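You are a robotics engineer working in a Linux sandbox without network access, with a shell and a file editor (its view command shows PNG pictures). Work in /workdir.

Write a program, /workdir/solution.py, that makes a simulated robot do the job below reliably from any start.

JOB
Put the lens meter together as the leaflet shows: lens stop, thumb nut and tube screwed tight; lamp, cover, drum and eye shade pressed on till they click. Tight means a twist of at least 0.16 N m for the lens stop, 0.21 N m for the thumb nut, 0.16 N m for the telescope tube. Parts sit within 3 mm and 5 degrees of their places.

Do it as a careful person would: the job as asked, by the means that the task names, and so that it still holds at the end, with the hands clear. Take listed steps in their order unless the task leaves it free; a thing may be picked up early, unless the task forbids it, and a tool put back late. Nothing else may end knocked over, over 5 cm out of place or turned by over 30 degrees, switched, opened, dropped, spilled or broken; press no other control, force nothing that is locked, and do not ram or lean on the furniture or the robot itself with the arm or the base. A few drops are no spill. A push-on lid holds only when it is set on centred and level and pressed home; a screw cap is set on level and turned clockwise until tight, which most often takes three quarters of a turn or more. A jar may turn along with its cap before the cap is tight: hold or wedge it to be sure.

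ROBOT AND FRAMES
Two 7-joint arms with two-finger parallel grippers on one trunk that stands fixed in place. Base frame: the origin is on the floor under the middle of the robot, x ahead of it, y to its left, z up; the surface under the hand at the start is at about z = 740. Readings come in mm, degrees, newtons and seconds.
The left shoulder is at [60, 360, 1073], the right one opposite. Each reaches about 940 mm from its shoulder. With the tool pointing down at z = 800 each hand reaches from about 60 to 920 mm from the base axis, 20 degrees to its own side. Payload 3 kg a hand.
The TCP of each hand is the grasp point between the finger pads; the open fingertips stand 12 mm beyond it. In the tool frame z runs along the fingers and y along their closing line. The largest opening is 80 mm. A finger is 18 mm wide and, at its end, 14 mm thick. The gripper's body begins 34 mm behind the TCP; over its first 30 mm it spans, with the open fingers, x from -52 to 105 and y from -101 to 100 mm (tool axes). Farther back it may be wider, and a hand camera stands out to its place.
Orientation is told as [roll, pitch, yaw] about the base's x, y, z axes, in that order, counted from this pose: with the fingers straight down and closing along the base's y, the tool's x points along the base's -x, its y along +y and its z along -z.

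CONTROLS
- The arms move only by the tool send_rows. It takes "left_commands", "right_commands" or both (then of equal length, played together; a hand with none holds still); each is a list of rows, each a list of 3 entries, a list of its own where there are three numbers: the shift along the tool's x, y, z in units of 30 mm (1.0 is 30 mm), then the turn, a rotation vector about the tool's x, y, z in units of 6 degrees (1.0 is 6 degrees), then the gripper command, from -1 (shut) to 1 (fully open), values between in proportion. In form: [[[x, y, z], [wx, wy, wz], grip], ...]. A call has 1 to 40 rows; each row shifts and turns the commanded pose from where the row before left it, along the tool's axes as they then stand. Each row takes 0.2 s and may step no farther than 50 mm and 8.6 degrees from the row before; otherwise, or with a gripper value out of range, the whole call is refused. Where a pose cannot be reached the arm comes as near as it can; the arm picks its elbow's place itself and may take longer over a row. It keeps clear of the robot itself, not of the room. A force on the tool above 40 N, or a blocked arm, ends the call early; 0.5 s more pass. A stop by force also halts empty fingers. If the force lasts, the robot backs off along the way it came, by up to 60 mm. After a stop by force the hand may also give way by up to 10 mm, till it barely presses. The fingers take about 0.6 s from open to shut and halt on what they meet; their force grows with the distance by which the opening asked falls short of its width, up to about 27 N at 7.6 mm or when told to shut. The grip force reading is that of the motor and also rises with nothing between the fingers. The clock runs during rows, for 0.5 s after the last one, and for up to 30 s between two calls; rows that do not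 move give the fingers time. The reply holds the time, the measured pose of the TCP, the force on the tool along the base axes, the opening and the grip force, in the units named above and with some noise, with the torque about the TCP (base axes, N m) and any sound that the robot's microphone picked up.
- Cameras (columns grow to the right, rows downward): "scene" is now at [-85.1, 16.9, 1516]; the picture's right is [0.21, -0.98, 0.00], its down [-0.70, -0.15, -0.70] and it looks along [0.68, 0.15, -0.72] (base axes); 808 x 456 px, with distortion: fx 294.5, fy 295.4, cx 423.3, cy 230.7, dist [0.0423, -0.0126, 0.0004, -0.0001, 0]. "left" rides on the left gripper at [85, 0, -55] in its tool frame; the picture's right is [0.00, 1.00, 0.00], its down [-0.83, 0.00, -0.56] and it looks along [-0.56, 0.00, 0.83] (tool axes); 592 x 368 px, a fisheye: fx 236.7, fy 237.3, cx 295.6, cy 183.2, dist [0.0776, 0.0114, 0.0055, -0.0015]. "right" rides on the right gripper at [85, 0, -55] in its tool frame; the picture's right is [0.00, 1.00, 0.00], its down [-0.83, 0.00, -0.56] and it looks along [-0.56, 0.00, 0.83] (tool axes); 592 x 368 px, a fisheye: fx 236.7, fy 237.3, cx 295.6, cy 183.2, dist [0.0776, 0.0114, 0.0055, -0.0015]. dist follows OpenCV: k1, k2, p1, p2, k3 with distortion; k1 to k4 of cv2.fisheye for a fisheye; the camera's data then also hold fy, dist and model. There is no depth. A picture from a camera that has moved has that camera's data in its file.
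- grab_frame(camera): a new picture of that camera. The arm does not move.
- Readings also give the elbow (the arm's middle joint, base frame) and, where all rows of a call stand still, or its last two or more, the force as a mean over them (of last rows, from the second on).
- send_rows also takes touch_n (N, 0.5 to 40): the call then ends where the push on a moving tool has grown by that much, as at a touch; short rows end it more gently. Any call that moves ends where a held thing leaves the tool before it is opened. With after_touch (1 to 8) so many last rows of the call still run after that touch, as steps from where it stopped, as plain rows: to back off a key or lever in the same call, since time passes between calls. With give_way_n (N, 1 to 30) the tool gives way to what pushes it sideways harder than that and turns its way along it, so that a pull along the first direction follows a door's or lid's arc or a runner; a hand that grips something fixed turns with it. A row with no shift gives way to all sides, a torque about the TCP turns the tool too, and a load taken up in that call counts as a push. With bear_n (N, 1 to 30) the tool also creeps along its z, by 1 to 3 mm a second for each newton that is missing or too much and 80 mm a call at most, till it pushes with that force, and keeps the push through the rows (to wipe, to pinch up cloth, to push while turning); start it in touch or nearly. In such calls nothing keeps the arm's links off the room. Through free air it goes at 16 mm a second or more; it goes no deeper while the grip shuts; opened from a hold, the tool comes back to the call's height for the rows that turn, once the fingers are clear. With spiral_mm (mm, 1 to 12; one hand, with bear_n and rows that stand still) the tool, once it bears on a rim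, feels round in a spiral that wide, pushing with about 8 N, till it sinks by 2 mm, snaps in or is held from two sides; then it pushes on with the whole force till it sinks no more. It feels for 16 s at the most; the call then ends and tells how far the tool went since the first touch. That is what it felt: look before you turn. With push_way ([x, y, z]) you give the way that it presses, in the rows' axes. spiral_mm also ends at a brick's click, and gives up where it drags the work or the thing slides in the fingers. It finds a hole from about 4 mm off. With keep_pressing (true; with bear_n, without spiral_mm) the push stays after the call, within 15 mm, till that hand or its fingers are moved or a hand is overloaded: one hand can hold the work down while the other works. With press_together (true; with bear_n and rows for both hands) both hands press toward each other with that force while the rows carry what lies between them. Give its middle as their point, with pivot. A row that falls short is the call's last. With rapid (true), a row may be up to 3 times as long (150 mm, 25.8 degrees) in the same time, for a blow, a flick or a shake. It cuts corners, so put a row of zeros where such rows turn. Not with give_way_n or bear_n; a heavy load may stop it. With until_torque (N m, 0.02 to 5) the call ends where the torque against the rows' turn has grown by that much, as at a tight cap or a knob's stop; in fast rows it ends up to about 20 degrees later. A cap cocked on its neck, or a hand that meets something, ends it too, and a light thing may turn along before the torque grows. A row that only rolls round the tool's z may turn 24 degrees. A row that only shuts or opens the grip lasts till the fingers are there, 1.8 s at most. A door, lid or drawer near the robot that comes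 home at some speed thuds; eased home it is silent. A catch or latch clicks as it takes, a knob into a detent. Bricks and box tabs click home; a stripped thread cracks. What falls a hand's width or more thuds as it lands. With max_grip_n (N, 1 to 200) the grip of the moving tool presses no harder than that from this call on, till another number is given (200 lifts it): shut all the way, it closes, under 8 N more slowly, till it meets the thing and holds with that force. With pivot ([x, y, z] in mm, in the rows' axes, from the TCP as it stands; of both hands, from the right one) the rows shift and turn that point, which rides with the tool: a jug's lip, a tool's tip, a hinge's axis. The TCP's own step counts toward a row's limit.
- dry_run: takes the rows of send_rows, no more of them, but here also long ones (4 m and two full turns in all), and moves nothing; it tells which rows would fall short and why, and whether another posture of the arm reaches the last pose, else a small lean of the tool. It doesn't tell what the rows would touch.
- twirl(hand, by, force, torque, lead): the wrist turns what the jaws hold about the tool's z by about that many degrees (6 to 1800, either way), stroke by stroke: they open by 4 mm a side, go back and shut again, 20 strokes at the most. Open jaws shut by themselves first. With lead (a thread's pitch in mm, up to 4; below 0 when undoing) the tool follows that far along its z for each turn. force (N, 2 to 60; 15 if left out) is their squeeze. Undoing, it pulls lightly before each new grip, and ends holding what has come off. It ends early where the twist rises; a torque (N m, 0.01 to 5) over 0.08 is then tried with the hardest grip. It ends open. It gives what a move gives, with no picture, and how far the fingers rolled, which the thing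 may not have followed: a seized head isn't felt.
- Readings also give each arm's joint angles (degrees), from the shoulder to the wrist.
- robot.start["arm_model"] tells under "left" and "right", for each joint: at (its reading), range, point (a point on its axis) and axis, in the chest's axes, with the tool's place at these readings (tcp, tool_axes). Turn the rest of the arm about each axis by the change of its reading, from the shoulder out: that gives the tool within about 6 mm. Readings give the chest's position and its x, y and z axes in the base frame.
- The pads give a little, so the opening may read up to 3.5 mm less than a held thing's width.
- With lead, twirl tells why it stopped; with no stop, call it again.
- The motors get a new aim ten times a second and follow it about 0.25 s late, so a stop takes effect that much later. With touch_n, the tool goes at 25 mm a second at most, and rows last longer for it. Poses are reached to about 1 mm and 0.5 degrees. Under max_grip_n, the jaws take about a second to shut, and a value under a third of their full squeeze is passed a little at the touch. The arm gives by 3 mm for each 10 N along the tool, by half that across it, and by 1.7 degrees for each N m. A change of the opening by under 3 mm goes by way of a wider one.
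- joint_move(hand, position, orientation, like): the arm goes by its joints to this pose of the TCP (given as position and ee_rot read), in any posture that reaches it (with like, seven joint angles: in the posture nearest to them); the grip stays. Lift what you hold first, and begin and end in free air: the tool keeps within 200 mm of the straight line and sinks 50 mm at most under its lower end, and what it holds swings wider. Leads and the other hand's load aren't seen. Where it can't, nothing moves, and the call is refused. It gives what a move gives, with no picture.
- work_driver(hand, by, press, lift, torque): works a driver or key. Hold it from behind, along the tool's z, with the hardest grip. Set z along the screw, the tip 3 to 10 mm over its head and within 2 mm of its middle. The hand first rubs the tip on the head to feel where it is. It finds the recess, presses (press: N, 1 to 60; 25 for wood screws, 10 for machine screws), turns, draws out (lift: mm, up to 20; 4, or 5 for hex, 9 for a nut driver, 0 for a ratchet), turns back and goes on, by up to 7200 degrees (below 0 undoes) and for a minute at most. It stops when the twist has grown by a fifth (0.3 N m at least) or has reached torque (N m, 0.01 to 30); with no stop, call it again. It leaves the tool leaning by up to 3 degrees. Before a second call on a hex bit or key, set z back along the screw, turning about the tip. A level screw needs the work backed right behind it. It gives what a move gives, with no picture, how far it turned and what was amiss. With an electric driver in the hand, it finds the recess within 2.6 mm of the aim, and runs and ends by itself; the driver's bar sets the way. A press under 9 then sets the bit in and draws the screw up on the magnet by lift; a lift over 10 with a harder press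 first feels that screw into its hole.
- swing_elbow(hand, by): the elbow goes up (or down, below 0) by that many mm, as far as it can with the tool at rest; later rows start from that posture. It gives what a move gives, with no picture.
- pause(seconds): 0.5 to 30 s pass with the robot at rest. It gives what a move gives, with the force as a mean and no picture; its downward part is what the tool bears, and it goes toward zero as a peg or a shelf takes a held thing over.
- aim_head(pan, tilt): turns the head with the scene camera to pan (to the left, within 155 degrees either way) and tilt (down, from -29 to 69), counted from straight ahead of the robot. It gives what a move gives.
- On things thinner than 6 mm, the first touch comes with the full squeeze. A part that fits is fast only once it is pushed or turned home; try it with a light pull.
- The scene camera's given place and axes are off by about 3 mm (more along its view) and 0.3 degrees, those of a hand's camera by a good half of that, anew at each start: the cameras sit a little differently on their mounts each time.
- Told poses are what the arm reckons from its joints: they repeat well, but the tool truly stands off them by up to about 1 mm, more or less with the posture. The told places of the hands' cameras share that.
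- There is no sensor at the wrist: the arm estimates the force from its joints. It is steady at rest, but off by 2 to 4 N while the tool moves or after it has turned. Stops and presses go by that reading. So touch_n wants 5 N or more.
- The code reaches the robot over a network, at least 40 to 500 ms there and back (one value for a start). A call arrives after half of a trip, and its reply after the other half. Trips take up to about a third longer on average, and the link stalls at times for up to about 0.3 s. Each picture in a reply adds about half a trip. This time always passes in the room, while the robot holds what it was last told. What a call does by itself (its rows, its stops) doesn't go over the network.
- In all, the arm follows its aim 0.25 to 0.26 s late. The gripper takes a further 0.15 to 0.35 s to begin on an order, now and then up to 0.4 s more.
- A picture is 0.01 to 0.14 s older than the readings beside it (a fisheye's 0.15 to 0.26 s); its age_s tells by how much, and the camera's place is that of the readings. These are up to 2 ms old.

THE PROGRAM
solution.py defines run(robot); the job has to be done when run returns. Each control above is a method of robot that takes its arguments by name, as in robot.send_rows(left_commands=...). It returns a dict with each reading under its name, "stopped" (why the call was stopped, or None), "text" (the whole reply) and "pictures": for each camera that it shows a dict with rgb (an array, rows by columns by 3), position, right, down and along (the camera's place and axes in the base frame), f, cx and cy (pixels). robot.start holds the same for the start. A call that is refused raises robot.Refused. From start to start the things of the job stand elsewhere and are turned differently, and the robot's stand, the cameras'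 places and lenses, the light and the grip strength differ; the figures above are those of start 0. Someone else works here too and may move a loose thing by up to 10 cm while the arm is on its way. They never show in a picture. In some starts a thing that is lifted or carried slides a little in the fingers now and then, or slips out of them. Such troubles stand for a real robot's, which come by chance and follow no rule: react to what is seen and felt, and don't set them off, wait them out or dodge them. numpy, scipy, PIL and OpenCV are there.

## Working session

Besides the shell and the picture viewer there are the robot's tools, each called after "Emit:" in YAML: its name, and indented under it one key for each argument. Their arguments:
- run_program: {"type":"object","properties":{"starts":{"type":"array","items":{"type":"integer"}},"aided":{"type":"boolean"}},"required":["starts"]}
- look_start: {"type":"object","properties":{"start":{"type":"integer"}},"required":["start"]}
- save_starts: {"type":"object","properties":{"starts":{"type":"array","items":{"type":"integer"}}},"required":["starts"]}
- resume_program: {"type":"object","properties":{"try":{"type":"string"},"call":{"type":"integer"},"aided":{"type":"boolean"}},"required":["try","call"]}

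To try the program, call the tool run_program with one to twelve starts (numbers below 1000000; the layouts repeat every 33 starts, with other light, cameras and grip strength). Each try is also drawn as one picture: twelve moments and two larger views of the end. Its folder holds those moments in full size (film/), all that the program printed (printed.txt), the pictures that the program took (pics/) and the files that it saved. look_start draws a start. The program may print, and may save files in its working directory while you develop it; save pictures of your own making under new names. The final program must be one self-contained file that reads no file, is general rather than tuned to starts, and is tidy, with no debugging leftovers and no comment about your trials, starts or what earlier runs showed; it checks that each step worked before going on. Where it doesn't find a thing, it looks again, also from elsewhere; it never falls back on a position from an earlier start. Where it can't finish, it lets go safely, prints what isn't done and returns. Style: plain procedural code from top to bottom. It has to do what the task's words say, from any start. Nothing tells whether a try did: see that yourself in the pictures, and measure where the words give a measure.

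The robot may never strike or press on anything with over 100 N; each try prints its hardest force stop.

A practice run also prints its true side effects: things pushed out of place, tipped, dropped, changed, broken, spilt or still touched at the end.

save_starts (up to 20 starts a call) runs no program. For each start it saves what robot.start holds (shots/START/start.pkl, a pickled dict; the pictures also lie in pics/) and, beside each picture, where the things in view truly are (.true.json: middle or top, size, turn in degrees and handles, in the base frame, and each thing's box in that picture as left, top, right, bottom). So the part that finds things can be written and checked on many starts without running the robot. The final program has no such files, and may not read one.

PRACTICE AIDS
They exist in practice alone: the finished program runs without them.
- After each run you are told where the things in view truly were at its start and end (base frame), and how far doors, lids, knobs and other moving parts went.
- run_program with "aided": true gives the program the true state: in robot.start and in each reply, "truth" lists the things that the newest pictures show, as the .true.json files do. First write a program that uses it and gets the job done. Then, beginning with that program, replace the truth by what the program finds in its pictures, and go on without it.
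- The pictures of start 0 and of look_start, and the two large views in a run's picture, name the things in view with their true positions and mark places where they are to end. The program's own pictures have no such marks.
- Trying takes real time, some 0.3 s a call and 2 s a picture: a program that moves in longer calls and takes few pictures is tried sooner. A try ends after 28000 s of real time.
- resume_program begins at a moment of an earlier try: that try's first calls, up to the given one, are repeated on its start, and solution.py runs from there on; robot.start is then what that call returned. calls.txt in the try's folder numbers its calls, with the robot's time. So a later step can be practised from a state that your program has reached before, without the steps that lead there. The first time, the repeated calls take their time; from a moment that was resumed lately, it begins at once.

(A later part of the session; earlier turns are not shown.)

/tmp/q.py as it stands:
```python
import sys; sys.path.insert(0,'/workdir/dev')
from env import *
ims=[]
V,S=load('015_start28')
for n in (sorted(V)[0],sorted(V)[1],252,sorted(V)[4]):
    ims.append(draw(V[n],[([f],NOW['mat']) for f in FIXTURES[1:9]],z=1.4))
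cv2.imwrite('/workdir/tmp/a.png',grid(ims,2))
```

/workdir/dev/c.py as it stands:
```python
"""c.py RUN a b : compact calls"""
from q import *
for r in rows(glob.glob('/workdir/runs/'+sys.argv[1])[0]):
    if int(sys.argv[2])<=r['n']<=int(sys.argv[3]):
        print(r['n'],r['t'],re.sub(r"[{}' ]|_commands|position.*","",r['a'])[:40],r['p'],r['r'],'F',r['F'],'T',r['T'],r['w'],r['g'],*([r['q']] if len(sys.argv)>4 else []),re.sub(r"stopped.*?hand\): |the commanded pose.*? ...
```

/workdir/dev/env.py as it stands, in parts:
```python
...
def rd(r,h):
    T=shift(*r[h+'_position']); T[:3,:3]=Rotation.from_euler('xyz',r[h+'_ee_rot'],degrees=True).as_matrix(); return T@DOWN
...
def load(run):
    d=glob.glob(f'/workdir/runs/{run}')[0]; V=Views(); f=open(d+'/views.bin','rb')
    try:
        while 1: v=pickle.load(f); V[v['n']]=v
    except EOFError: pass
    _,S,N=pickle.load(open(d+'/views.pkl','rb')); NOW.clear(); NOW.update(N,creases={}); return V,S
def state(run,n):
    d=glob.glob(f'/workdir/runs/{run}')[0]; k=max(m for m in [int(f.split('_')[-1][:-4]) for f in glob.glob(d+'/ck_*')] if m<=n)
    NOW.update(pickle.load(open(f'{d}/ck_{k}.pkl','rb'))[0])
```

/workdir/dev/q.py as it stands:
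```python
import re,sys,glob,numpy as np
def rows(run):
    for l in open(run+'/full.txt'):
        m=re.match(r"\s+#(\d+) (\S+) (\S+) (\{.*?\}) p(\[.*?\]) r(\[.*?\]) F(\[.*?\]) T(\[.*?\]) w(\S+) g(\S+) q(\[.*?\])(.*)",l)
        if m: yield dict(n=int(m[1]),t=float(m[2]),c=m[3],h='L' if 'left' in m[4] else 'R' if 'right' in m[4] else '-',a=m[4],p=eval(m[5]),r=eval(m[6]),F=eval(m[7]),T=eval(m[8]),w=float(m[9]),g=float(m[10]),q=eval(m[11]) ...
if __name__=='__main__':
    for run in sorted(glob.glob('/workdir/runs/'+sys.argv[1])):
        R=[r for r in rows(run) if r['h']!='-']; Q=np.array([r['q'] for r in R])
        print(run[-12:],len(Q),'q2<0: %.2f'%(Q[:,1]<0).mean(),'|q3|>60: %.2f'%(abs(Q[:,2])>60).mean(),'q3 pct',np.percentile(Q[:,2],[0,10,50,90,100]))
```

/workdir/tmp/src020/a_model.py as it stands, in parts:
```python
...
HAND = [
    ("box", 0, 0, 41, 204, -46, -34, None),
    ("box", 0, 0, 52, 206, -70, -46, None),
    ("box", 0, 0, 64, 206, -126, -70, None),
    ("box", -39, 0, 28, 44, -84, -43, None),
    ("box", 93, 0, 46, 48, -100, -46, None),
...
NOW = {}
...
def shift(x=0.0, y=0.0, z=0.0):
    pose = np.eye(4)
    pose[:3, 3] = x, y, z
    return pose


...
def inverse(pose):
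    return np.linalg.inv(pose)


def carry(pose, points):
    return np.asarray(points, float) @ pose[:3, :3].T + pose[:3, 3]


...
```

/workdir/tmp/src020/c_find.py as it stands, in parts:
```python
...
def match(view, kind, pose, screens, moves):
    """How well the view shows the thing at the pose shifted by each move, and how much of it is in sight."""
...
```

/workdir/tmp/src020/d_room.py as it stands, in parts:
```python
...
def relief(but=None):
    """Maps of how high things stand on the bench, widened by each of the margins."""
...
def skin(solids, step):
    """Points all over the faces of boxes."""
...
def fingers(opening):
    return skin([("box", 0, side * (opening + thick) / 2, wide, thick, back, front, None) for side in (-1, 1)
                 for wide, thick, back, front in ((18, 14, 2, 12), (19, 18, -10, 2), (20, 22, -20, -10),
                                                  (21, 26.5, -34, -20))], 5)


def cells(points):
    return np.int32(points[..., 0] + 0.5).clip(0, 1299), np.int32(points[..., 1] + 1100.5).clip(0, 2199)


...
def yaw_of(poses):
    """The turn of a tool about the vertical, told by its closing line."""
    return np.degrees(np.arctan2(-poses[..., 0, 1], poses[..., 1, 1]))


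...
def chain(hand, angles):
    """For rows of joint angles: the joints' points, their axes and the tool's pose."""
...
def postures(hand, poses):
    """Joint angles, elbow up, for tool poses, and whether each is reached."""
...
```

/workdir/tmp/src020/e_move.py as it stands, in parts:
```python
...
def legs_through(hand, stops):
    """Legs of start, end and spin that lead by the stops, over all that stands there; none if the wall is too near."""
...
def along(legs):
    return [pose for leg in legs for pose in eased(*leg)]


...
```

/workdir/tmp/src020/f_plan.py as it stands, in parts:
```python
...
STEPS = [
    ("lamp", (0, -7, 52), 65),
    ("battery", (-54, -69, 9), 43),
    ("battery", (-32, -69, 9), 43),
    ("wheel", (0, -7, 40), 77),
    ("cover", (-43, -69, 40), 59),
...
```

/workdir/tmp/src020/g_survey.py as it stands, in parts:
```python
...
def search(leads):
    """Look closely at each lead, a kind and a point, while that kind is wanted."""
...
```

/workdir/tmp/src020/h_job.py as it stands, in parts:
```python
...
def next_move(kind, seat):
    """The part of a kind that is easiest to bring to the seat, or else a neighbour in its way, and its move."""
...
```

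Emit:
run_program:
  starts: [14,17,26,4,19,20]
  aided: true

```text
start 14: the program ran to its end; ended at 863 s after 548 calls; force stops 0; side effects: none; picture: runs/021_start14/film.png
truly, at the start (base frame, mm): meter base middle [630.0, -166.0, 823.0], turned -89.0 degrees; battery middle [498.0, -76.0, 764.0], turned 8.0 degrees; battery middle [713.0, 60.0, 764.0], turned -113.0 degrees; axis wheel middle [810.0, -45.0, 746.0], turned 166.0 degrees; marker pad middle [721.0, 198.0, 747.0], turned 78.0 degrees; lens table middle [631.0, 146.0, 749.0], turned 168.0 degrees; marker arm middle [465.0, -284.0, 750.0], turned 48.0 degrees; marker pin middle [672.0, 104.0, 753.0], turned -143.0 degrees; marker pin middle [633.0, 10.0, 753.0], turned -147.0 degrees; marker pin middle [509.0, 56.0, 753.0], turned 41.0 degrees; telescope bridge middle [547.0, -378.0, 753.0], turned -94.0 degrees; eyepiece middle [576.0, -473.0, 756.0], turned -88.0 degrees; battery cover middle [452.0, -207.0, 751.0], turned -171.0 degrees; target lamp middle [832.0, 70.0, 752.0], turned 10.0 degrees; lens stop middle [577.0, 46.0, 762.0], turned 135.0 degrees; power drum middle [453.0, -144.0, 750.0], turned -59.0 degrees
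truly, at the end (base frame, mm): meter base middle [631.0, -166.0, 823.0], turned -90.0 degrees; battery middle [498.0, -76.0, 764.0], turned 8.0 degrees; battery middle [713.0, 60.0, 764.0], turned -113.0 degrees; axis wheel middle [810.0, -45.0, 746.0], turned 166.0 degrees; marker arm middle [465.0, -284.0, 750.0], turned 48.0 degrees; marker pin middle [672.0, 104.0, 753.0], turned -143.0 degrees; marker pin middle [633.0, 10.0, 753.0], turned -147.0 degrees; marker pin middle [509.0, 56.0, 753.0], turned 41.0 degrees; telescope bridge middle [664.0, -165.0, 878.0], turned -90.0 degrees; eyepiece middle [576.0, -473.0, 756.0], turned -88.0 degrees; battery cover middle [452.0, -207.0, 751.0], turned -171.0 degrees; target lamp middle [832.0, 70.0, 752.0], turned 10.0 degrees; lens stop middle [577.0, 46.0, 762.0], turned 135.0 degrees; power drum middle [453.0, -144.0, 750.0], turned -59.0 degrees; thumb nut middle [702.0, -165.0, 898.0], turned -157.0 degrees; telescope tube middle [491.0, -532.0, 762.0], turned 56.0 degrees
truly, parts that move: purple left temple turns from 0 (shut) to 89 (open) degrees: 0 at the start, 0 to 0 on the way, 0 at the end; yellow right temple turns from 0 (shut) to 89 (open) degrees: 0 at the start, 0 to 0 on the way, 0 at the end; purple right temple turns from 0 (shut) to 89 (open) degrees: 0 at the start, 0 to 0 on the way, 0 at the end
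Not done: the battery is not fitted; the battery is not fitted; the wheel is not fitted; the cover is not fitted; the drum is not fitted; the stop is not fitted; the table is not fitted; the pad is not fitted; the arm is not fitted; the pin is not fitted; the pin is not fitted; the pin is not fitted; the bridge is not fitted; the nut is not fitted; the tube is not fitted; the eyepiece is not fitted; the shade is not fitted.

start 17: the program ran to its end; ended at 825 s after 548 calls; force stops 0; side effects: none; picture: runs/021_start17/film.png
truly, at the start (base frame, mm): meter base middle [650.0, 8.0, 823.0], turned -93.0 degrees; battery middle [558.0, -109.0, 764.0], turned -109.0 degrees; battery middle [570.0, 203.0, 764.0], turned -40.0 degrees; axis wheel middle [784.0, 178.0, 746.0], turned -141.0 degrees; marker pad middle [719.0, 333.0, 747.0], turned -133.0 degrees; lens table middle [707.0, 275.0, 749.0], turned 0.0 degrees; marker arm middle [682.0, -164.0, 750.0], turned 163.0 degrees; marker pin middle [502.0, 21.0, 753.0], turned -103.0 degrees; marker pin middle [476.0, -14.0, 753.0], turned -78.0 degrees; marker pin middle [618.0, 238.0, 753.0], turned 36.0 degrees; telescope bridge middle [550.0, -232.0, 753.0], turned -98.0 degrees; eyepiece middle [748.0, -130.0, 756.0], turned -148.0 degrees; battery cover middle [495.0, -102.0, 751.0], turned -15.0 degrees; target lamp middle [472.0, 92.0, 752.0], turned 14.0 degrees; lens stop middle [585.0, 321.0, 762.0], turned 24.0 degrees; power drum middle [674.0, 212.0, 750.0], turned 160.0 degrees
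truly, at the end (base frame, mm): meter base middle [651.0, 8.0, 823.0], turned -93.0 degrees; battery middle [558.0, -109.0, 764.0], turned -109.0 degrees; marker arm middle [682.0, -164.0, 750.0], turned 163.0 degrees; eyepiece middle [748.0, -130.0, 756.0], turned -148.0 degrees; battery cover middle [495.0, -102.0, 751.0], turned -15.0 degrees; telescope tube middle [684.0, -256.0, 762.0], turned -165.0 degrees; eye shade middle [768.0, -184.0, 747.0], turned -84.0 degrees; cloth carton middle [518.0, 878.0, 749.0], turned 0.0 degrees; worn wheel middle [578.0, 755.0, 754.0], turned -50.0 degrees; try-on case middle [652.0, -760.0, 753.0], turned -90.0 degrees; try-on case lid middle [795.0, -760.0, 842.0], turned to 112.0 degrees (shut 0.0, open 112.0); sample glasses middle [570.0, -570.0, 758.0], turned 0.0 degrees; yellow left temple middle [500.0, -499.0, 747.0], turned to 0.0 degrees (shut 0.0, open 89.0)
truly, parts that move: purple right temple turns from 0 (shut) to 89 (open) degrees: 0 at the start, 0 to 0 on the way, 0 at the end; purple left temple turns from 0 (shut) to 89 (open) degrees: 0 at the start, 0 to 0 on the way, 0 at the end; yellow right temple turns from 0 (shut) to 89 (open) degrees: 0 at the start, 0 to 0 on the way, 0 at the end; yellow left temple turns from 0 (shut) to 89 (open) degrees: 0 at the start, 0 to 0 on the way, 0 at the end; try-on case lid turns from 0 (shut) to 112 (open) degrees: 112 at the start, 112 to 112 on the way, 112 at the end
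Not done: the battery is not fitted; the battery is not fitted; the wheel is not fitted; the cover is not fitted; the drum is not fitted; the stop is not fitted; the table is not fitted; the pad is not fitted; the arm is not fitted; the pin is not fitted; the pin is not fitted; the pin is not fitted; the bridge is not fitted; the nut is not fitted; the tube is not fitted; the eyepiece is not fitted; the shade is not fitted.

start 26: the program ran to its end; ended at 705 s after 421 calls; force stops 0; side effects: none; picture: runs/021_start26/film.png
truly, at the start (base frame, mm): meter base middle [646.0, -63.0, 823.0], turned -89.0 degrees; battery middle [717.0, 249.0, 764.0], turned 33.0 degrees; battery middle [761.0, 259.0, 764.0], turned -40.0 degrees; axis wheel middle [618.0, 174.0, 746.0], turned 119.0 degrees; marker pad middle [494.0, 35.0, 747.0], turned -56.0 degrees; lens table middle [466.0, 212.0, 749.0], turned 87.0 degrees; marker arm middle [734.0, -276.0, 750.0], turned 40.0 degrees; marker pin middle [567.0, 58.0, 753.0], turned -50.0 degrees; marker pin middle [795.0, 57.0, 753.0], turned 150.0 degrees; marker pin middle [677.0, 191.0, 753.0], turned 93.0 degrees; telescope bridge middle [609.0, -252.0, 753.0], turned 36.0 degrees; eyepiece middle [489.0, -174.0, 756.0], turned -21.0 degrees; battery cover middle [611.0, 309.0, 751.0], turned 19.0 degrees; target lamp middle [585.0, 93.0, 752.0], turned 74.0 degrees; lens stop middle [853.0, 99.0, 762.0], turned 176.0 degrees; power drum middle [751.0, -191.0, 750.0], turned 6.0 degrees
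truly, at the end (base frame, mm): meter base middle [647.0, -63.0, 823.0], turned -90.0 degrees; axis wheel middle [618.0, 174.0, 746.0], turned 119.0 degrees; marker pad middle [494.0, 35.0, 747.0], turned -56.0 degrees; lens table middle [466.0, 212.0, 749.0], turned 87.0 degrees; marker arm middle [734.0, -276.0, 750.0], turned 40.0 degrees; marker pin middle [567.0, 58.0, 753.0], turned -50.0 degrees; marker pin middle [795.0, 57.0, 753.0], turned 150.0 degrees; marker pin middle [677.0, 191.0, 753.0], turned 93.0 degrees; telescope bridge middle [680.0, -63.0, 878.0], turned -90.0 degrees; eyepiece middle [489.0, -174.0, 756.0], turned -21.0 degrees; target lamp middle [585.0, 93.0, 752.0], turned 74.0 degrees; lens stop middle [853.0, 99.0, 762.0], turned 176.0 degrees; power drum middle [751.0, -191.0, 750.0], turned 6.0 degrees; thumb nut middle [718.0, -63.0, 898.0], turned -28.0 degrees; telescope tube middle [764.0, -394.0, 762.0], turned -39.0 degrees; eye shade middle [669.0, -393.0, 747.0], turned -50.0 degrees
truly, parts that move: purple left temple turns from 0 (shut) to 89 (open) degrees: 0 at the start, 0 to 0 on the way, 0 at the end; yellow right temple turns from 0 (shut) to 89 (open) degrees: 0 at the start, 0 to 0 on the way, 0 at the end; purple right temple turns from 0 (shut) to 89 (open) degrees: 0 at the start, 0 to 0 on the way, 0 at the end; yellow left temple turns from 0 (shut) to 89 (open) degrees: 0 at the start, 0 to 0 on the way, 0 at the end; try-on case lid turns from 0 (shut) to 112 (open) degrees: 112 at the start, 112 to 112 on the way, 112 at the end
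Not done: the battery is not fitted; the battery is not fitted; the wheel is not fitted; the cover is not fitted; the drum is not fitted; the stop is not fitted; the table is not fitted; the pad is not fitted; the arm is not fitted; the pin is not fitted; the pin is not fitted; the pin is not fitted; the bridge is not fitted; the nut is not fitted; the tube is not fitted; the eyepiece is not fitted; the shade is not fitted.

start 4: the program ran to its end; ended at 728 s after 362 calls; force stops 0; side effects: none; picture: runs/021_start4/film.png
truly, at the start (base frame, mm): meter base middle [664.0, -110.0, 823.0], turned -90.0 degrees; battery middle [739.0, -2.0, 764.0], turned -101.0 degrees; battery middle [566.0, 196.0, 764.0], turned 73.0 degrees; axis wheel middle [520.0, -68.0, 746.0], turned -39.0 degrees; marker pad middle [765.0, 100.0, 747.0], turned 111.0 degrees; lens table middle [674.0, 50.0, 749.0], turned 58.0 degrees; marker arm middle [628.0, -442.0, 750.0], turned -10.0 degrees; marker pin middle [746.0, 159.0, 753.0], turned -54.0 degrees; marker pin middle [690.0, 140.0, 753.0], turned -71.0 degrees; marker pin middle [761.0, 54.0, 753.0], turned 176.0 degrees; telescope bridge middle [622.0, -277.0, 753.0], turned -28.0 degrees; eyepiece middle [502.0, -439.0, 756.0], turned 9.0 degrees; battery cover middle [582.0, 48.0, 751.0], turned 75.0 degrees; target lamp middle [573.0, 137.0, 752.0], turned -94.0 degrees; lens stop middle [645.0, 151.0, 762.0], turned 160.0 degrees; power drum middle [841.0, 168.0, 750.0], turned 154.0 degrees
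truly, at the end (base frame, mm): meter base middle [665.0, -109.0, 823.0], turned -91.0 degrees; battery middle [739.0, -2.0, 764.0], turned -101.0 degrees; battery middle [566.0, 196.0, 764.0], turned 73.0 degrees; axis wheel middle [520.0, -68.0, 746.0], turned -39.0 degrees; marker pad middle [765.0, 100.0, 747.0], turned 111.0 degrees; lens table middle [674.0, 50.0, 749.0], turned 58.0 degrees; marker arm middle [628.0, -442.0, 750.0], turned -10.0 degrees; marker pin middle [746.0, 159.0, 753.0], turned -54.0 degrees; marker pin middle [690.0, 140.0, 753.0], turned -71.0 degrees; marker pin middle [761.0, 54.0, 753.0], turned 176.0 degrees; telescope bridge middle [698.0, -110.0, 878.0], turned -90.0 degrees; eyepiece middle [502.0, -439.0, 756.0], turned 9.0 degrees; battery cover middle [582.0, 48.0, 751.0], turned 75.0 degrees; target lamp middle [573.0, 137.0, 752.0], turned -94.0 degrees; lens stop middle [645.0, 151.0, 762.0], turned 160.0 degrees; power drum middle [841.0, 168.0, 750.0], turned 154.0 degrees
truly, parts that move: purple left temple turns from 0 (shut) to 89 (open) degrees: 0 at the start, 0 to 0 on the way, 0 at the end; yellow right temple turns from 0 (shut) to 89 (open) degrees: 0 at the start, 0 to 0 on the way, 0 at the end; purple right temple turns from 0 (shut) to 89 (open) degrees: 0 at the start, 0 to 0 on the way, 0 at the end; yellow left temple turns from 0 (shut) to 89 (open) degrees: 0 at the start, 0 to 0 on the way, 0 at the end; try-on case lid turns from 0 (shut) to 112 (open) degrees: 112 at the start, 112 to 112 on the way, 112 at the end
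Not done: the battery is not fitted; the battery is not fitted; the wheel is not fitted; the cover is not fitted; the drum is not fitted; the stop is not fitted; the table is not fitted; the pad is not fitted; the arm is not fitted; the pin is not fitted; the pin is not fitted; the pin is not fitted; the bridge is not fitted; the nut is not fitted; the tube is not fitted; the eyepiece is not fitted; the shade is not fitted.

start 19: the program ran to its end; ended at 958 s after 549 calls; force stops 0; side effects: none; picture: runs/021_start19/film.png
truly, at the start (base frame, mm): meter base middle [664.0, -10.0, 823.0], turned -90.0 degrees; battery middle [536.0, 51.0, 764.0], turned 67.0 degrees; battery middle [793.0, 49.0, 764.0], turned 72.0 degrees; axis wheel middle [608.0, 209.0, 746.0], turned -99.0 degrees; marker pad middle [823.0, 250.0, 747.0], turned 54.0 degrees; lens table middle [786.0, 128.0, 749.0], turned 170.0 degrees; marker arm middle [497.0, -104.0, 750.0], turned -167.0 degrees; marker pin middle [589.0, 271.0, 753.0], turned 77.0 degrees; marker pin middle [507.0, 322.0, 753.0], turned 56.0 degrees; marker pin middle [577.0, 311.0, 753.0], turned 112.0 degrees; telescope bridge middle [563.0, -243.0, 753.0], turned 62.0 degrees; eyepiece middle [693.0, -207.0, 756.0], turned 61.0 degrees; battery cover middle [731.0, 251.0, 751.0], turned -125.0 degrees; target lamp middle [562.0, 104.0, 752.0], turned 68.0 degrees; lens stop middle [508.0, -7.0, 762.0], turned 162.0 degrees; power drum middle [655.0, 302.0, 750.0], turned 155.0 degrees
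truly, at the end (base frame, mm): meter base middle [665.0, -10.0, 823.0], turned -91.0 degrees; battery middle [536.0, 51.0, 764.0], turned 67.0 degrees; battery middle [793.0, 49.0, 764.0], turned 72.0 degrees; axis wheel middle [608.0, 209.0, 746.0], turned -99.0 degrees; marker pad middle [823.0, 250.0, 747.0], turned 54.0 degrees; lens table middle [786.0, 128.0, 749.0], turned 170.0 degrees; marker arm middle [497.0, -104.0, 750.0], turned -167.0 degrees; marker pin middle [589.0, 271.0, 753.0], turned 77.0 degrees; telescope bridge middle [699.0, -11.0, 878.0], turned -90.0 degrees; eyepiece middle [693.0, -207.0, 756.0], turned 61.0 degrees; battery cover middle [731.0, 251.0, 751.0], turned -125.0 degrees; target lamp middle [562.0, 104.0, 752.0], turned 68.0 degrees; lens stop middle [508.0, -7.0, 762.0], turned 162.0 degrees; thumb nut middle [736.0, -10.0, 898.0], turned -107.0 degrees; telescope tube middle [658.0, 132.0, 762.0], turned 52.0 degrees; eye shade middle [620.0, -130.0, 747.0], turned 116.0 degrees
truly, parts that move: yellow left temple turns from 0 (shut) to 89 (open) degrees: 0 at the start, 0 to 0 on the way, 0 at the end; purple left temple turns from 0 (shut) to 89 (open) degrees: 0 at the start, 0 to 0 on the way, 0 at the end; yellow right temple turns from 0 (shut) to 89 (open) degrees: 0 at the start, 0 to 0 on the way, 0 at the end; purple right temple turns from 0 (shut) to 89 (open) degrees: 0 at the start, 0 to 0 on the way, 0 at the end
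Not done: the battery is not fitted; the battery is not fitted; the wheel is not fitted; the cover is not fitted; the drum is not fitted; the stop is not fitted; the table is not fitted; the pad is not fitted; the arm is not fitted; the pin is not fitted; the pin is not fitted; the pin is not fitted; the bridge is not fitted; the nut is not fitted; the tube is not fitted; the eyepiece is not fitted; the shade is not fitted.

start 20: the program ran to its end; ended at 847 s after 553 calls; force stops 0; side effects: none; picture: runs/021_start20/film.png
truly, at the start (base frame, mm): meter base middle [664.0, 40.0, 823.0], turned -90.0 degrees; battery middle [704.0, 259.0, 764.0], turned 108.0 degrees; battery middle [498.0, 36.0, 764.0], turned -72.0 degrees; axis wheel middle [802.0, 263.0, 746.0], turned -134.0 degrees; marker pad middle [712.0, 342.0, 747.0], turned -43.0 degrees; lens table middle [616.0, 210.0, 749.0], turned -90.0 degrees; marker arm middle [742.0, -213.0, 750.0], turned -3.0 degrees; marker pin middle [544.0, 372.0, 753.0], turned 119.0 degrees; marker pin middle [667.0, -114.0, 753.0], turned -176.0 degrees; marker pin middle [539.0, 116.0, 753.0], turned 55.0 degrees; telescope bridge middle [563.0, -132.0, 753.0], turned 67.0 degrees; eyepiece middle [630.0, -271.0, 756.0], turned -160.0 degrees; battery cover middle [688.0, 198.0, 751.0], turned 168.0 degrees; target lamp middle [467.0, 325.0, 752.0], turned -60.0 degrees; lens stop middle [598.0, 391.0, 762.0], turned -120.0 degrees; power drum middle [588.0, 327.0, 750.0], turned 103.0 degrees
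truly, at the end (base frame, mm): meter base middle [665.0, 41.0, 823.0], turned -90.0 degrees; marker arm middle [742.0, -213.0, 750.0], turned -3.0 degrees; marker pin middle [667.0, -114.0, 753.0], turned -176.0 degrees; eyepiece middle [630.0, -271.0, 756.0], turned -160.0 degrees; telescope tube middle [666.0, -188.0, 762.0], turned -171.0 degrees; eye shade middle [649.0, -356.0, 747.0], turned 19.0 degrees; cloth carton middle [518.0, 928.0, 749.0], turned 0.0 degrees; worn wheel middle [578.0, 805.0, 754.0], turned -50.0 degrees; try-on case middle [652.0, -710.0, 753.0], turned -90.0 degrees; try-on case lid middle [795.0, -710.0, 842.0], turned to 112.0 degrees (shut 0.0, open 112.0); sample glasses middle [570.0, -520.0, 758.0], turned 0.0 degrees; leaflet middle [816.0, 660.0, 873.0], turned -90.0 degrees
truly, parts that move: yellow right temple turns from 0 (shut) to 89 (open) degrees: 0 at the start, 0 to 0 on the way, 0 at the end; purple left temple turns from 0 (shut) to 89 (open) degrees: 0 at the start, 0 to 0.8 on the way, 0.8 at the end; yellow left temple turns from 0 (shut) to 89 (open) degrees: 0 at the start, 0 to 0 on the way, 0 at the end; purple right temple turns from 0 (shut) to 89 (open) degrees: 0 at the start, 0 to 0 on the way, 0 at the end; try-on case lid turns from 0 (shut) to 112 (open) degrees: 112 at the start, 112 to 112 on the way, 112 at the end
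Not done: the battery is not fitted; the battery is not fitted; the wheel is not fitted; the cover is not fitted; the drum is not fitted; the stop is not fitted; the table is not fitted; the pad is not fitted; the arm is not fitted; the pin is not fitted; the pin is not fitted; the pin is not fitted; the bridge is not fitted; the nut is not fitted; the tube is not fitted; the eyepiece is not fitted; the shade is not fitted.
```

```bash
cd /workdir; for d in runs/021_start*; do echo "== $d cycles $(grep -c ^CYCLE $d/log.txt)"; grep -B1 "^FLUNG\|^SETBACK" $d/log.txt | cut -c1-150; grep "^CYCLE" $d/log.txt | head -2; done; grep -h "^T " runs/021_start*/log.txt | head -3; python - <<'E'
import glob,re
for f in sorted(glob.glob('/workdir/runs/021_start*/log.txt')):
    o=[];y0=None;last=None
    for l in open(f):
        m=re.match(r'NUT (.*) g (\S+) \((\S+), \S+\) (\S+)',l)
        if m:
            y=float(m[3])-float(m[4]); 
            if last is None: last=y;tot=0
            tot+=-((y-last+180)%360-180); last=y
            o.append(f"{m[1].replace('sweep ','').replace(' ','/')} g{float(m[2]):.0f}={tot:.0f}")
        elif l.startswith('NUT'): o.append('?')
        elif 'torque' in l: o[-1]+=' T'+l.split()[1]
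    print(f.split('/')[-2],'; '.join(o))
E
```

```text
== runs/021_start14 cycles 45
CYCLE 0 16 144 33.6 False False '' (array([0., 0., 0.]), 0.0, 0)
CYCLE 3 12 149 33.8 False False '' (array([-1.,  0.,  0.]), 2.0, 0)
== runs/021_start17 cycles 45
CYCLE 0 12 68 33.8 False False '' (array([0., 0., 0.]), -1.0, 0)
CYCLE 0 12 71 33.5 False False '' (array([0., 0., 0.]), 0.0, 0)
== runs/021_start19 cycles 45
CYCLE 0 12 332 34.3 False False '' (array([0., 0., 0.]), 1.0, 0)
CYCLE 0 16 324 33.9 False False '' (array([0., 0., 0.]), 0.0, 0)
== runs/021_start20 cycles 45
CYCLE 3 12 81 34.5 False False '' (array([0., 0., 0.]), 1.0, 0)
CYCLE 0 12 60 34.8 False False '' (array([0., 0., 0.]), -1.0, 0)
== runs/021_start26 cycles 12
CYCLE 0 16 49 34.6 False False '' (array([-1., -4.,  0.]), 2.0, 0)
FLUNG
CYCLE 3 16 32 33.7 False False '' (array([0., 0., 0.]), -1.0, 0)
CYCLE 0 12 36 33.5 False False '' (array([0., 0., 0.]), 0.0, 0)
== runs/021_start4 cycles 0
  near 0.11 [0.   0.02]
SETBACK the shade is not where it was
T {'name': 'eye shade', 'centre': [664.0, -414.0, 747.0], 'size': [36.0, 34.0, 15.0], 'yaw': -160.0, 'tilt': 0, 'foot_top_z': [740.0, 755.0]} 10
T {'name': 'eye shade', 'centre': [766.0, -188.0, 747.0], 'size': [36.0, 34.0, 15.0], 'yaw': -83.0, 'tilt': 0, 'foot_top_z': [740.0, 755.0]} 9
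T {'name': 'eye shade', 'centre': [617.0, -128.0, 747.0], 'size': [36.0, 34.0, 15.0], 'yaw': 107.0, 'tilt': 0, 'foot_top_z': [740.0, 755.0]} 9
021_start14 light/1700.0 g9=0; light/1870.0 g9=163; light/2040.0 g10=334; light/2210.0 g9=478; light/2380.0 g5=485; 12/1.5/45 g15=486; 12/1.5/45 g11=487; 17/1.5/45 g17=488; 17/1.5/45 g17=489; 21/1.5/45 g20=491; 21/1.5/45 g19=492; 21/8/80 g22=492; 21/8/80 g22=492; 21/24/80 g23=494; 21/24/80 g20=495; 21/24/80 g23=496; top/15/8.5/9.2/torque/0.11 g0=496; top/25/14.2/12.4/torque/-0.03 g0=496; top/32/31.1/30.6/torque/0.29 g0=495; 200/1.5/45 g45=503; 200/1.5/45 g45=504; 200/24/80 g45=505; 200/10/-50 g45=485; ramp/0/w/28.0 g45=485 T0.15; ramp/1/w/28.0 g45=488 T0.16; ramp/2/w/28.0 g45=493 T0.37; ramp/3/w/28.0 g45=497 T0.16; ramp/4/w/28.2 g45=501 T0.47; ramp/5/w/28.6 g45=502 T0.35; ramp/6/w/29.0 g45=503 T0.22; ramp/7/w/29.2 g45=503 T0.15; ramp/8/w/29.2 g45=503 T0.12; ramp/9/w/29.0 g45=503 T-0.04; ramp/10/w/28.4 g46=502 T-0.12; ramp/11/w/28.0 g45=502 T0.2
021_start17 light/1700.0 g10=0; light/1870.0 g10=162; light/2040.0 g5=341; light/2210.0 g8=473; light/2380.0 g9=480; 12/1.5/45 g14=480; 12/1.5/45 g13=481; 17/1.5/45 g20=482; 17/1.5/45 g18=483; 21/1.5/45 g21=484; 21/1.5/45 g23=485; 21/8/80 g21=485; 21/8/80 g19=485; 21/24/80 g18=487; 21/24/80 g18=487; 21/24/80 g20=488; top/15/6.8/8.3/torque/0.1 g0=488; top/25/12.8/12.2/torque/0.16 g0=488; top/32/28.4/31.0/torque/0.39 g0=488; 200/1.5/45 g40=495; 200/1.5/45 g40=496; 200/24/80 g40=497; 200/10/-50 g40=449; ramp/0/w/28.4 g41=453 T-0.12; ramp/1/w/28.4 g40=458 T-0.04; ? T-0.05; ? T0.06; ? T-0.05; ? T0.11; ramp/6/w/28.1 g40=478 T0.11; ramp/7/w/28.1 g40=482 T0.07; ramp/8/w/28.1 g40=487 T0.36; ramp/9/w/28.1 g40=491 T0.35; ramp/10/w/28.4 g40=495 T0.36; ramp/11/w/28.8 g40=495 T0.33
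021_start19 light/1700.0 g8=0; light/1870.0 g8=171; light/2040.0 g8=337; light/2210.0 g8=497; light/2380.0 g6=504; 12/1.5/45 g12=505; 12/1.5/45 g12=505; 17/1.5/45 g18=506; 17/1.5/45 g18=507; 21/1.5/45 g20=510; 21/1.5/45 g21=511; 21/8/80 g21=511; 21/8/80 g21=511; 21/24/80 g21=513; 21/24/80 g21=513; 21/24/80 g21=514; top/15/7.3/7.2/torque/0.01 g0=514; top/25/13.1/11.7/torque/0.13 g0=514; top/32/27.8/29.1/torque/0.34 g0=514; 200/1.5/45 g21=514; 200/1.5/45 g21=515; 200/24/80 g21=514; 200/10/-50 g21=513; ramp/0/w/29.6 g21=513 T0.09; ramp/1/w/29.2 g21=513 T-0.1; ramp/2/w/28.5 g21=513 T-0.14; ramp/3/w/28.5 g21=513 T0.19; ramp/4/w/28.9 g21=513 T0.1; ramp/5/w/29.2 g22=513 T0.16; ramp/6/w/29.6 g21=513 T0.14; ramp/7/w/29.6 g21=513 T0.02; ramp/8/w/29.2 g21=513 T-0.06; ramp/9/w/28.9 g21=513 T0.01; ramp/10/w/28.5 g21=513 T0.17; ramp/11/w/28.9 g21=513 T0.19
021_start20 light/1700.0 g6=0; light/1870.0 g8=171; light/2040.0 g7=335; light/2210.0 g9=494; light/2380.0 g8=501; 12/1.5/45 g12=502; 12/1.5/45 g13=502; 17/1.5/45 g18=503; 17/1.5/45 g18=504; 21/1.5/45 g20=506; 21/1.5/45 g20=507; 21/8/80 g18=508; 21/8/80 g22=508; 21/24/80 g23=509; 21/24/80 g23=510; 21/24/80 g20=510; top/15/7.2/5.8/torque/0.01 g0=510; top/25/23.5/21.9/torque/0.06 g0=510; top/32/27.0/25.3/torque/0.09 g0=510; 200/1.5/45 g27=511; 200/1.5/45 g27=512; 200/24/80 g27=514; 200/10/-50 g27=466; ramp/0/w/28.4 g27=465 T0.01; ramp/1/w/28.4 g27=470 T0.01; ramp/2/w/28.4 g28=475 T-0.06; ramp/3/w/28.4 g27=480 T-0.04; ramp/4/w/28.4 g27=485 T-0.02; ramp/5/w/28.4 g26=490 T0.04; ramp/6/w/28.4 g27=495 T0.07; ramp/7/w/28.4 g27=499 T0.01; ramp/8/w/28.4 g27=504 T0.12; ramp/9/w/28.4 g27=509 T0.18; ramp/10/w/28.4 g27=512 T0.25; ramp/11/w/29.0 g27=512 T0.17
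021_start26 light/1700.0 g8=0; light/1870.0 g8=170; light/2040.0 g6=338; light/2210.0 g9=490; light/2380.0 g8=493; 12/1.5/45 g13=494; 12/1.5/45 g14=494; 17/1.5/45 g18=495; 17/1.5/45 g19=496; 21/1.5/45 g23=497; 21/1.5/45 g24=498; 21/8/80 g19=498; 21/8/80 g18=498; 21/24/80 g18=499; 21/24/80 g18=500; 21/24/80 g19=500; top/15/9.2/10.7/torque/0.02 g0=500; top/25/13.9/14.5/torque/0.14 g0=500; top/32/28.8/30.5/torque/0.16 g0=500; 200/1.5/45 g44=507; 200/1.5/45 g44=508; 200/24/80 g44=510; 200/10/-50 g44=465; ramp/0/w/28.5 g44=470 T-0.0; ramp/1/w/28.5 g44=474 T0.02; ramp/2/w/28.2 g44=476 T0.04; ramp/3/w/28.1 g44=480 T0.06; ramp/4/w/28.1 g44=485 T0.0; ramp/5/w/28.1 g44=489 T0.16; ramp/6/w/28.1 g44=494 T0.09; ramp/7/w/28.1 g44=498 T0.21; ramp/8/w/28.2 g44=502 T0.38; ramp/9/w/28.2 g44=506 T0.36; ramp/10/w/28.7 g45=507 T0.25; ramp/11/w/29.1 g44=507 T0.26
021_start4 light/1700.0 g6=0; light/1870.0 g9=172; light/2040.0 g10=342; light/2210.0 g8=488; light/2380.0 g9=492; 12/1.5/45 g12=492; 12/1.5/45 g12=492; 17/1.5/45 g17=493; 17/1.5/45 g19=494; 21/1.5/45 g23=495; 21/1.5/45 g23=496; 21/8/80 g19=497; 21/8/80 g19=497; 21/24/80 g19=497; 21/24/80 g19=497; 21/24/80 g20=499; top/15/6.8/8.8/torque/0.15 g0=499; top/25/12.0/13.5/torque/0.05 g0=499; top/32/28.8/31.1/torque/0.49 g0=499; 200/1.5/45 g41=506; 200/1.5/45 g41=507; 200/24/80 g41=508; 200/10/-50 g41=466; ramp/0/w/28.5 g42=470 T-0.01; ramp/1/w/28.5 g41=474 T-0.03; ramp/2/w/28.2 g41=476 T0.01; ramp/3/w/28.2 g41=481 T-0.03; ramp/4/w/28.2 g41=486 T0.07; ramp/5/w/28.2 g41=490 T0.07; ramp/6/w/28.2 g41=494 T0.05; ramp/7/w/28.2 g41=499 T0.34; ramp/8/w/28.2 g41=503 T0.15; ramp/9/w/28.2 g42=507 T0.5; ramp/10/w/28.8 g41=507 T0.32; ramp/11/w/29.1 g41=507 T0.25
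```

```bash
cd /workdir
python dev/c.py 020_start11 373 377 q | cut -c1-220; awk '/^pin #373/{f=1} /^bridge #/{f=0} f' runs/020_start11/log.txt | tail -n +11 | cut -c1-170; cd dev; cat > _t.py <<'E'
from env import *
V,S=load('020_start11'); state('020_start11',373)
T=rd({'_position':[768.3, 314.1, 895.5],'_ee_rot':[0.2, 58.3, 121.9]},'')
import re
l=[l for l in open('/workdir/runs/020_start11/full.txt') if '#375 ' in l][0]; q=np.array(eval(re.search(r'q(\[.*?\])',l)[1]),float)
P,A,TT=chain('left',q[None]); print(carry(inverse(NOW['mat']),P[0])); print(carry(inverse(NOW['mat']),T[:3,3])); print(postures('left',T[None]))
h=relief()[0]; pts=carry(T,skin(HAND,7)); d=h[cells(pts)]-pts[:,2]; print(d.max())
im=cv2.applyColorMap(np.uint8(np.clip(h-740,0,255)),cv2.COLORMAP_BONE)
for p in pts[::3]: cv2.circle(im,(int(p[1]+1100),int(p[0])),1,(0,0,255),-1)
for p in P[0]: cv2.circle(im,(int(p[1]+1100),int(p[0])),55,(0,255,0),1)
cv2.imwrite('/workdir/tmp/a.png',im[1000:200:-1,1900:1000:-1])
E
python _t.py
```

```text
375 683.7 left:40 [768.3, 314.1, 895.5] [0.2, 58.3, 121.9] F [2.8, -3.8, -0.1] T [0.81, 0.71, -0.19] 80.1 0.1 [10, 38, -17, 101, 92, 57, 52]  ~the force on the tool passed its limit at 40 N (the readings are from after t
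376 684.5 left:1 [769.6, 313.0, 896.4] [0.3, 58.2, 122.0] F [1.6, -2.2, 0.5] T [0.67, 0.54, -0.14] 79.8 0.1 [10, 38, -17, 101, 92, 57, 52]   
377 686.0 seconds:1 [769.7, 312.6, 896.5] [0.2, 58.2, 121.8] F [1.6, -2.4, 0.3] T [0.78, 0.59, -0.13] 79.8 0.0 [10, 38, -17, 101, 92, 57, 52]   
missing []
pin #407 t=755.7 left pitch -58->-58 yaw 126->-130 w10 cost 20.2  VIA [381.57 -75.4 ]
  above 0.73 [0.13 0.68]
  near 0.35 [-0.08  0.03]
  width 9.0 off [-0.48  0.03 -0.56] [-0.13  0.11 -0.04]
    #421 touch; line 
pin #424 t=801.5 right pitch -0->0 yaw 40->11 w10 cost 1.0  
  above 0.77 [-0.02  0.18]
  near 0.71 [-0.06  0.17]
  width 9.0 off [1.04 0.03 0.3 ] [-0.1  0.2  0.2]
  in hand 0.5 [-0.27 -0.15 -0.36] -0.0 9.0
  base 0.84 [-0.18  0.91 -0.39] [0.04 0.01 0.17]
  down [ 0.3   0.03 -1.22]
  seated 0.58 0.58 0.64 [ 0.7  0.7 -2.5]
[[-418.01  119.56  332.9 ]
 [-418.01  119.56  332.9 ]
 [-226.32   86.47  581.93]
 [-160.93   99.67  533.35]
 [ 154.89  161.62  308.24]
 [ 154.89  161.62  308.24]
 [ 246.19  143.89  205.5 ]]
[290.57  75.65 155.5 ]
(array([[-11.94,  36.7 ,   9.25, 101.46,  80.87,  45.41,  52.69]]), array([ True]))
-132.96180129447418
```

View /workdir/tmp/a.png

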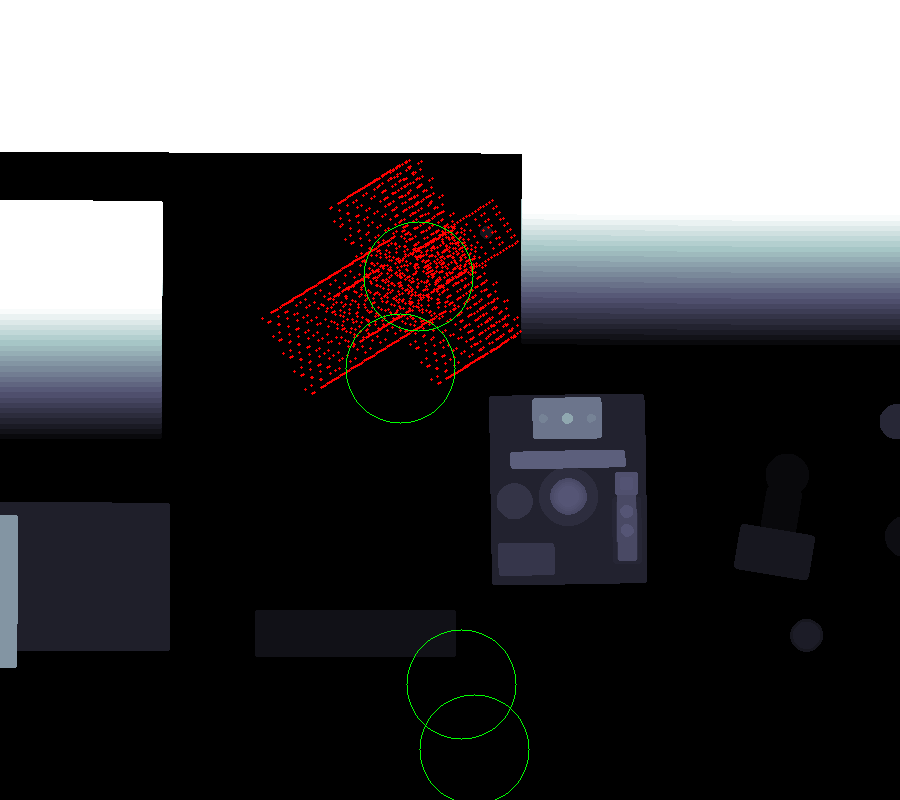

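```bash
cd /workdir; grep -A1 "#375 " runs/020_start11/full.txt | cut -c150-330; grep -A1 "#375 " runs/020_start11/full.txt | tail -1; python dev/c.py 020_start11 370 373 q | cut -c1-200;  python dev/c.py 020_start11 406 416 q | cut -c1-200; cd dev; cat > _t.py <<'E'
from env import *
V,S=load('020_start11'); state('020_start11',373)
part,move=next_move('pin',STEPS[12][1]); goal=shift(z=100)@move['from']@move['onset']
P=along(legs_through('left',[goal])); pts=np.vstack([skin(HAND,7),fingers(80)]); h=relief()[0]; h[h>1300]=740
for i,T in enumerate(P):
    if i>20: q=carry(T,pts); print(i+1,T[:3,3].round(),round(yaw_of(T)),carry(inverse(NOW['mat']),q)[:,0].max().round(1),(h[cells(q)]-q[:,2]).max().round())
E
python _t.py
```

```text
 -17, 101, 92, 57, 52] stopped in row 40 (left hand): the force on the tool passed its limit at 40 N (the readings are from after the stop); the commanded pose is now the measured o

        miss [ 0.39  0.15 28.01] [-0.31 -0.06  0.  ]
370 670.0 hand:left, [469.8, 173.4, 836.0] [-0.3, 0.0, 1.2] F [2.2, -3.7, 1.1] T [0.44, 0.39, -0.13] 9.3 20.9 [37, 11, -11, 147, 7, 22, 21]   
371 671.4 left:2 [469.8, 173.4, 836.0] [-0.3, 0.0, 1.2] F [1.3, -2.7, 0.1] T [0.26, 0.43, -0.18] 17.1 0.1 [37, 11, -11, 147, 7, 22, 21]   
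372 672.7 left:4 [469.8, 173.5, 875.6] [-0.3, 0.0, 1.2] F [0.8, -1.1, -0.5] T [0.21, 0.2, -0.19] 17.1 0.1 [37, 5, -12, 147, 3, 28, 24]   
406 755.7 left:8 [732.0, 376.4, 954.4] [-0.3, 19.8, 120.0] F [2.0, -3.5, -1.3] T [0.43, 0.72, -0.04] 80.1 0.0 [36, 35, -48, 102, 54, 57, 83]   
409 768.8 left:18 [767.4, 317.8, 873.6] [2.3, 58.7, 127.3] F [-2.2, 3.0, 14.3] T [0.27, 0.97, -0.34] 80.1 0.0 [20, 42, -29, 102, 102, 61, 52]   
411 771.0 left:7 [768.6, 312.5, 777.8] [-1.6, 57.4, 124.8] F [0.9, -3.1, 1.8] T [0.96, 0.7, -0.14] 19.5 0.1 [18, 53, -26, 97, 110, 59, 44]   
413 772.4 left:3 [768.2, 313.6, 781.7] [-0.2, 57.9, 125.6] F [1.5, -2.7, 1.8] T [0.71, 0.85, -0.19] 19.5 0.2 [18, 53, -26, 97, 109, 60, 45]   
414 773.8 left:4,touch_n:9 [768.1, 313.7, 767.5] [-0.2, 57.9, 125.6] F [0.2, -1.4, -0.9] T [0.21, -0.14, 0.1] 19.5 0.1 [17, 55, -25, 96, 110, 60, 44]   
415 775.2 left:2,max_grip_n:200 [768.1, 313.7, 767.6] [-0.2, 57.9, 125.6] F [0.5, -1.3, -0.7] T [0.1, -0.11, 0.12] 9.0 21.4 [17, 55, -25, 96, 110, 60, 44]   
22 [ 645.  256. 1013.] 72 294.8 -96.0
23 [ 662.  264. 1013.] 79 304.5 -71.0
24 [ 678.  272. 1013.] 85 311.1 -67.0
25 [ 693.  279. 1013.] 92 318.2 -78.0
26 [ 708.  286. 1013.] 97 330.2 -61.0
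27 [ 721.  292. 1013.] 103 340.1 -180.0
28 [ 733.  298. 1013.] 108 348.3 -167.0
29 [ 743.  302. 1013.] 112 354.6 -155.0
30 [ 752.  306. 1013.] 115 359.5 -139.0
31 [ 759.  310. 1013.] 118 363.0 -123.0
32 [ 764.  312. 1013.] 120 365.4 -114.0
33 [ 767.  313. 1013.] 121 366.8 -114.0
34 [ 768.  314. 1013.] 122 367.3 -114.0
35 [ 768.  314. 1005.] 122 367.3 -107.0
36 [768. 314. 985.] 122 367.3 -86.0
37 [768. 314. 956.] 122 367.3 -57.0
38 [768. 314. 924.] 122 367.3 -25.0
39 [768. 314. 895.] 122 367.3 4.0
40 [768. 314. 875.] 122 367.3 24.0
41 [768. 314. 867.] 122 367.3 31.0
```

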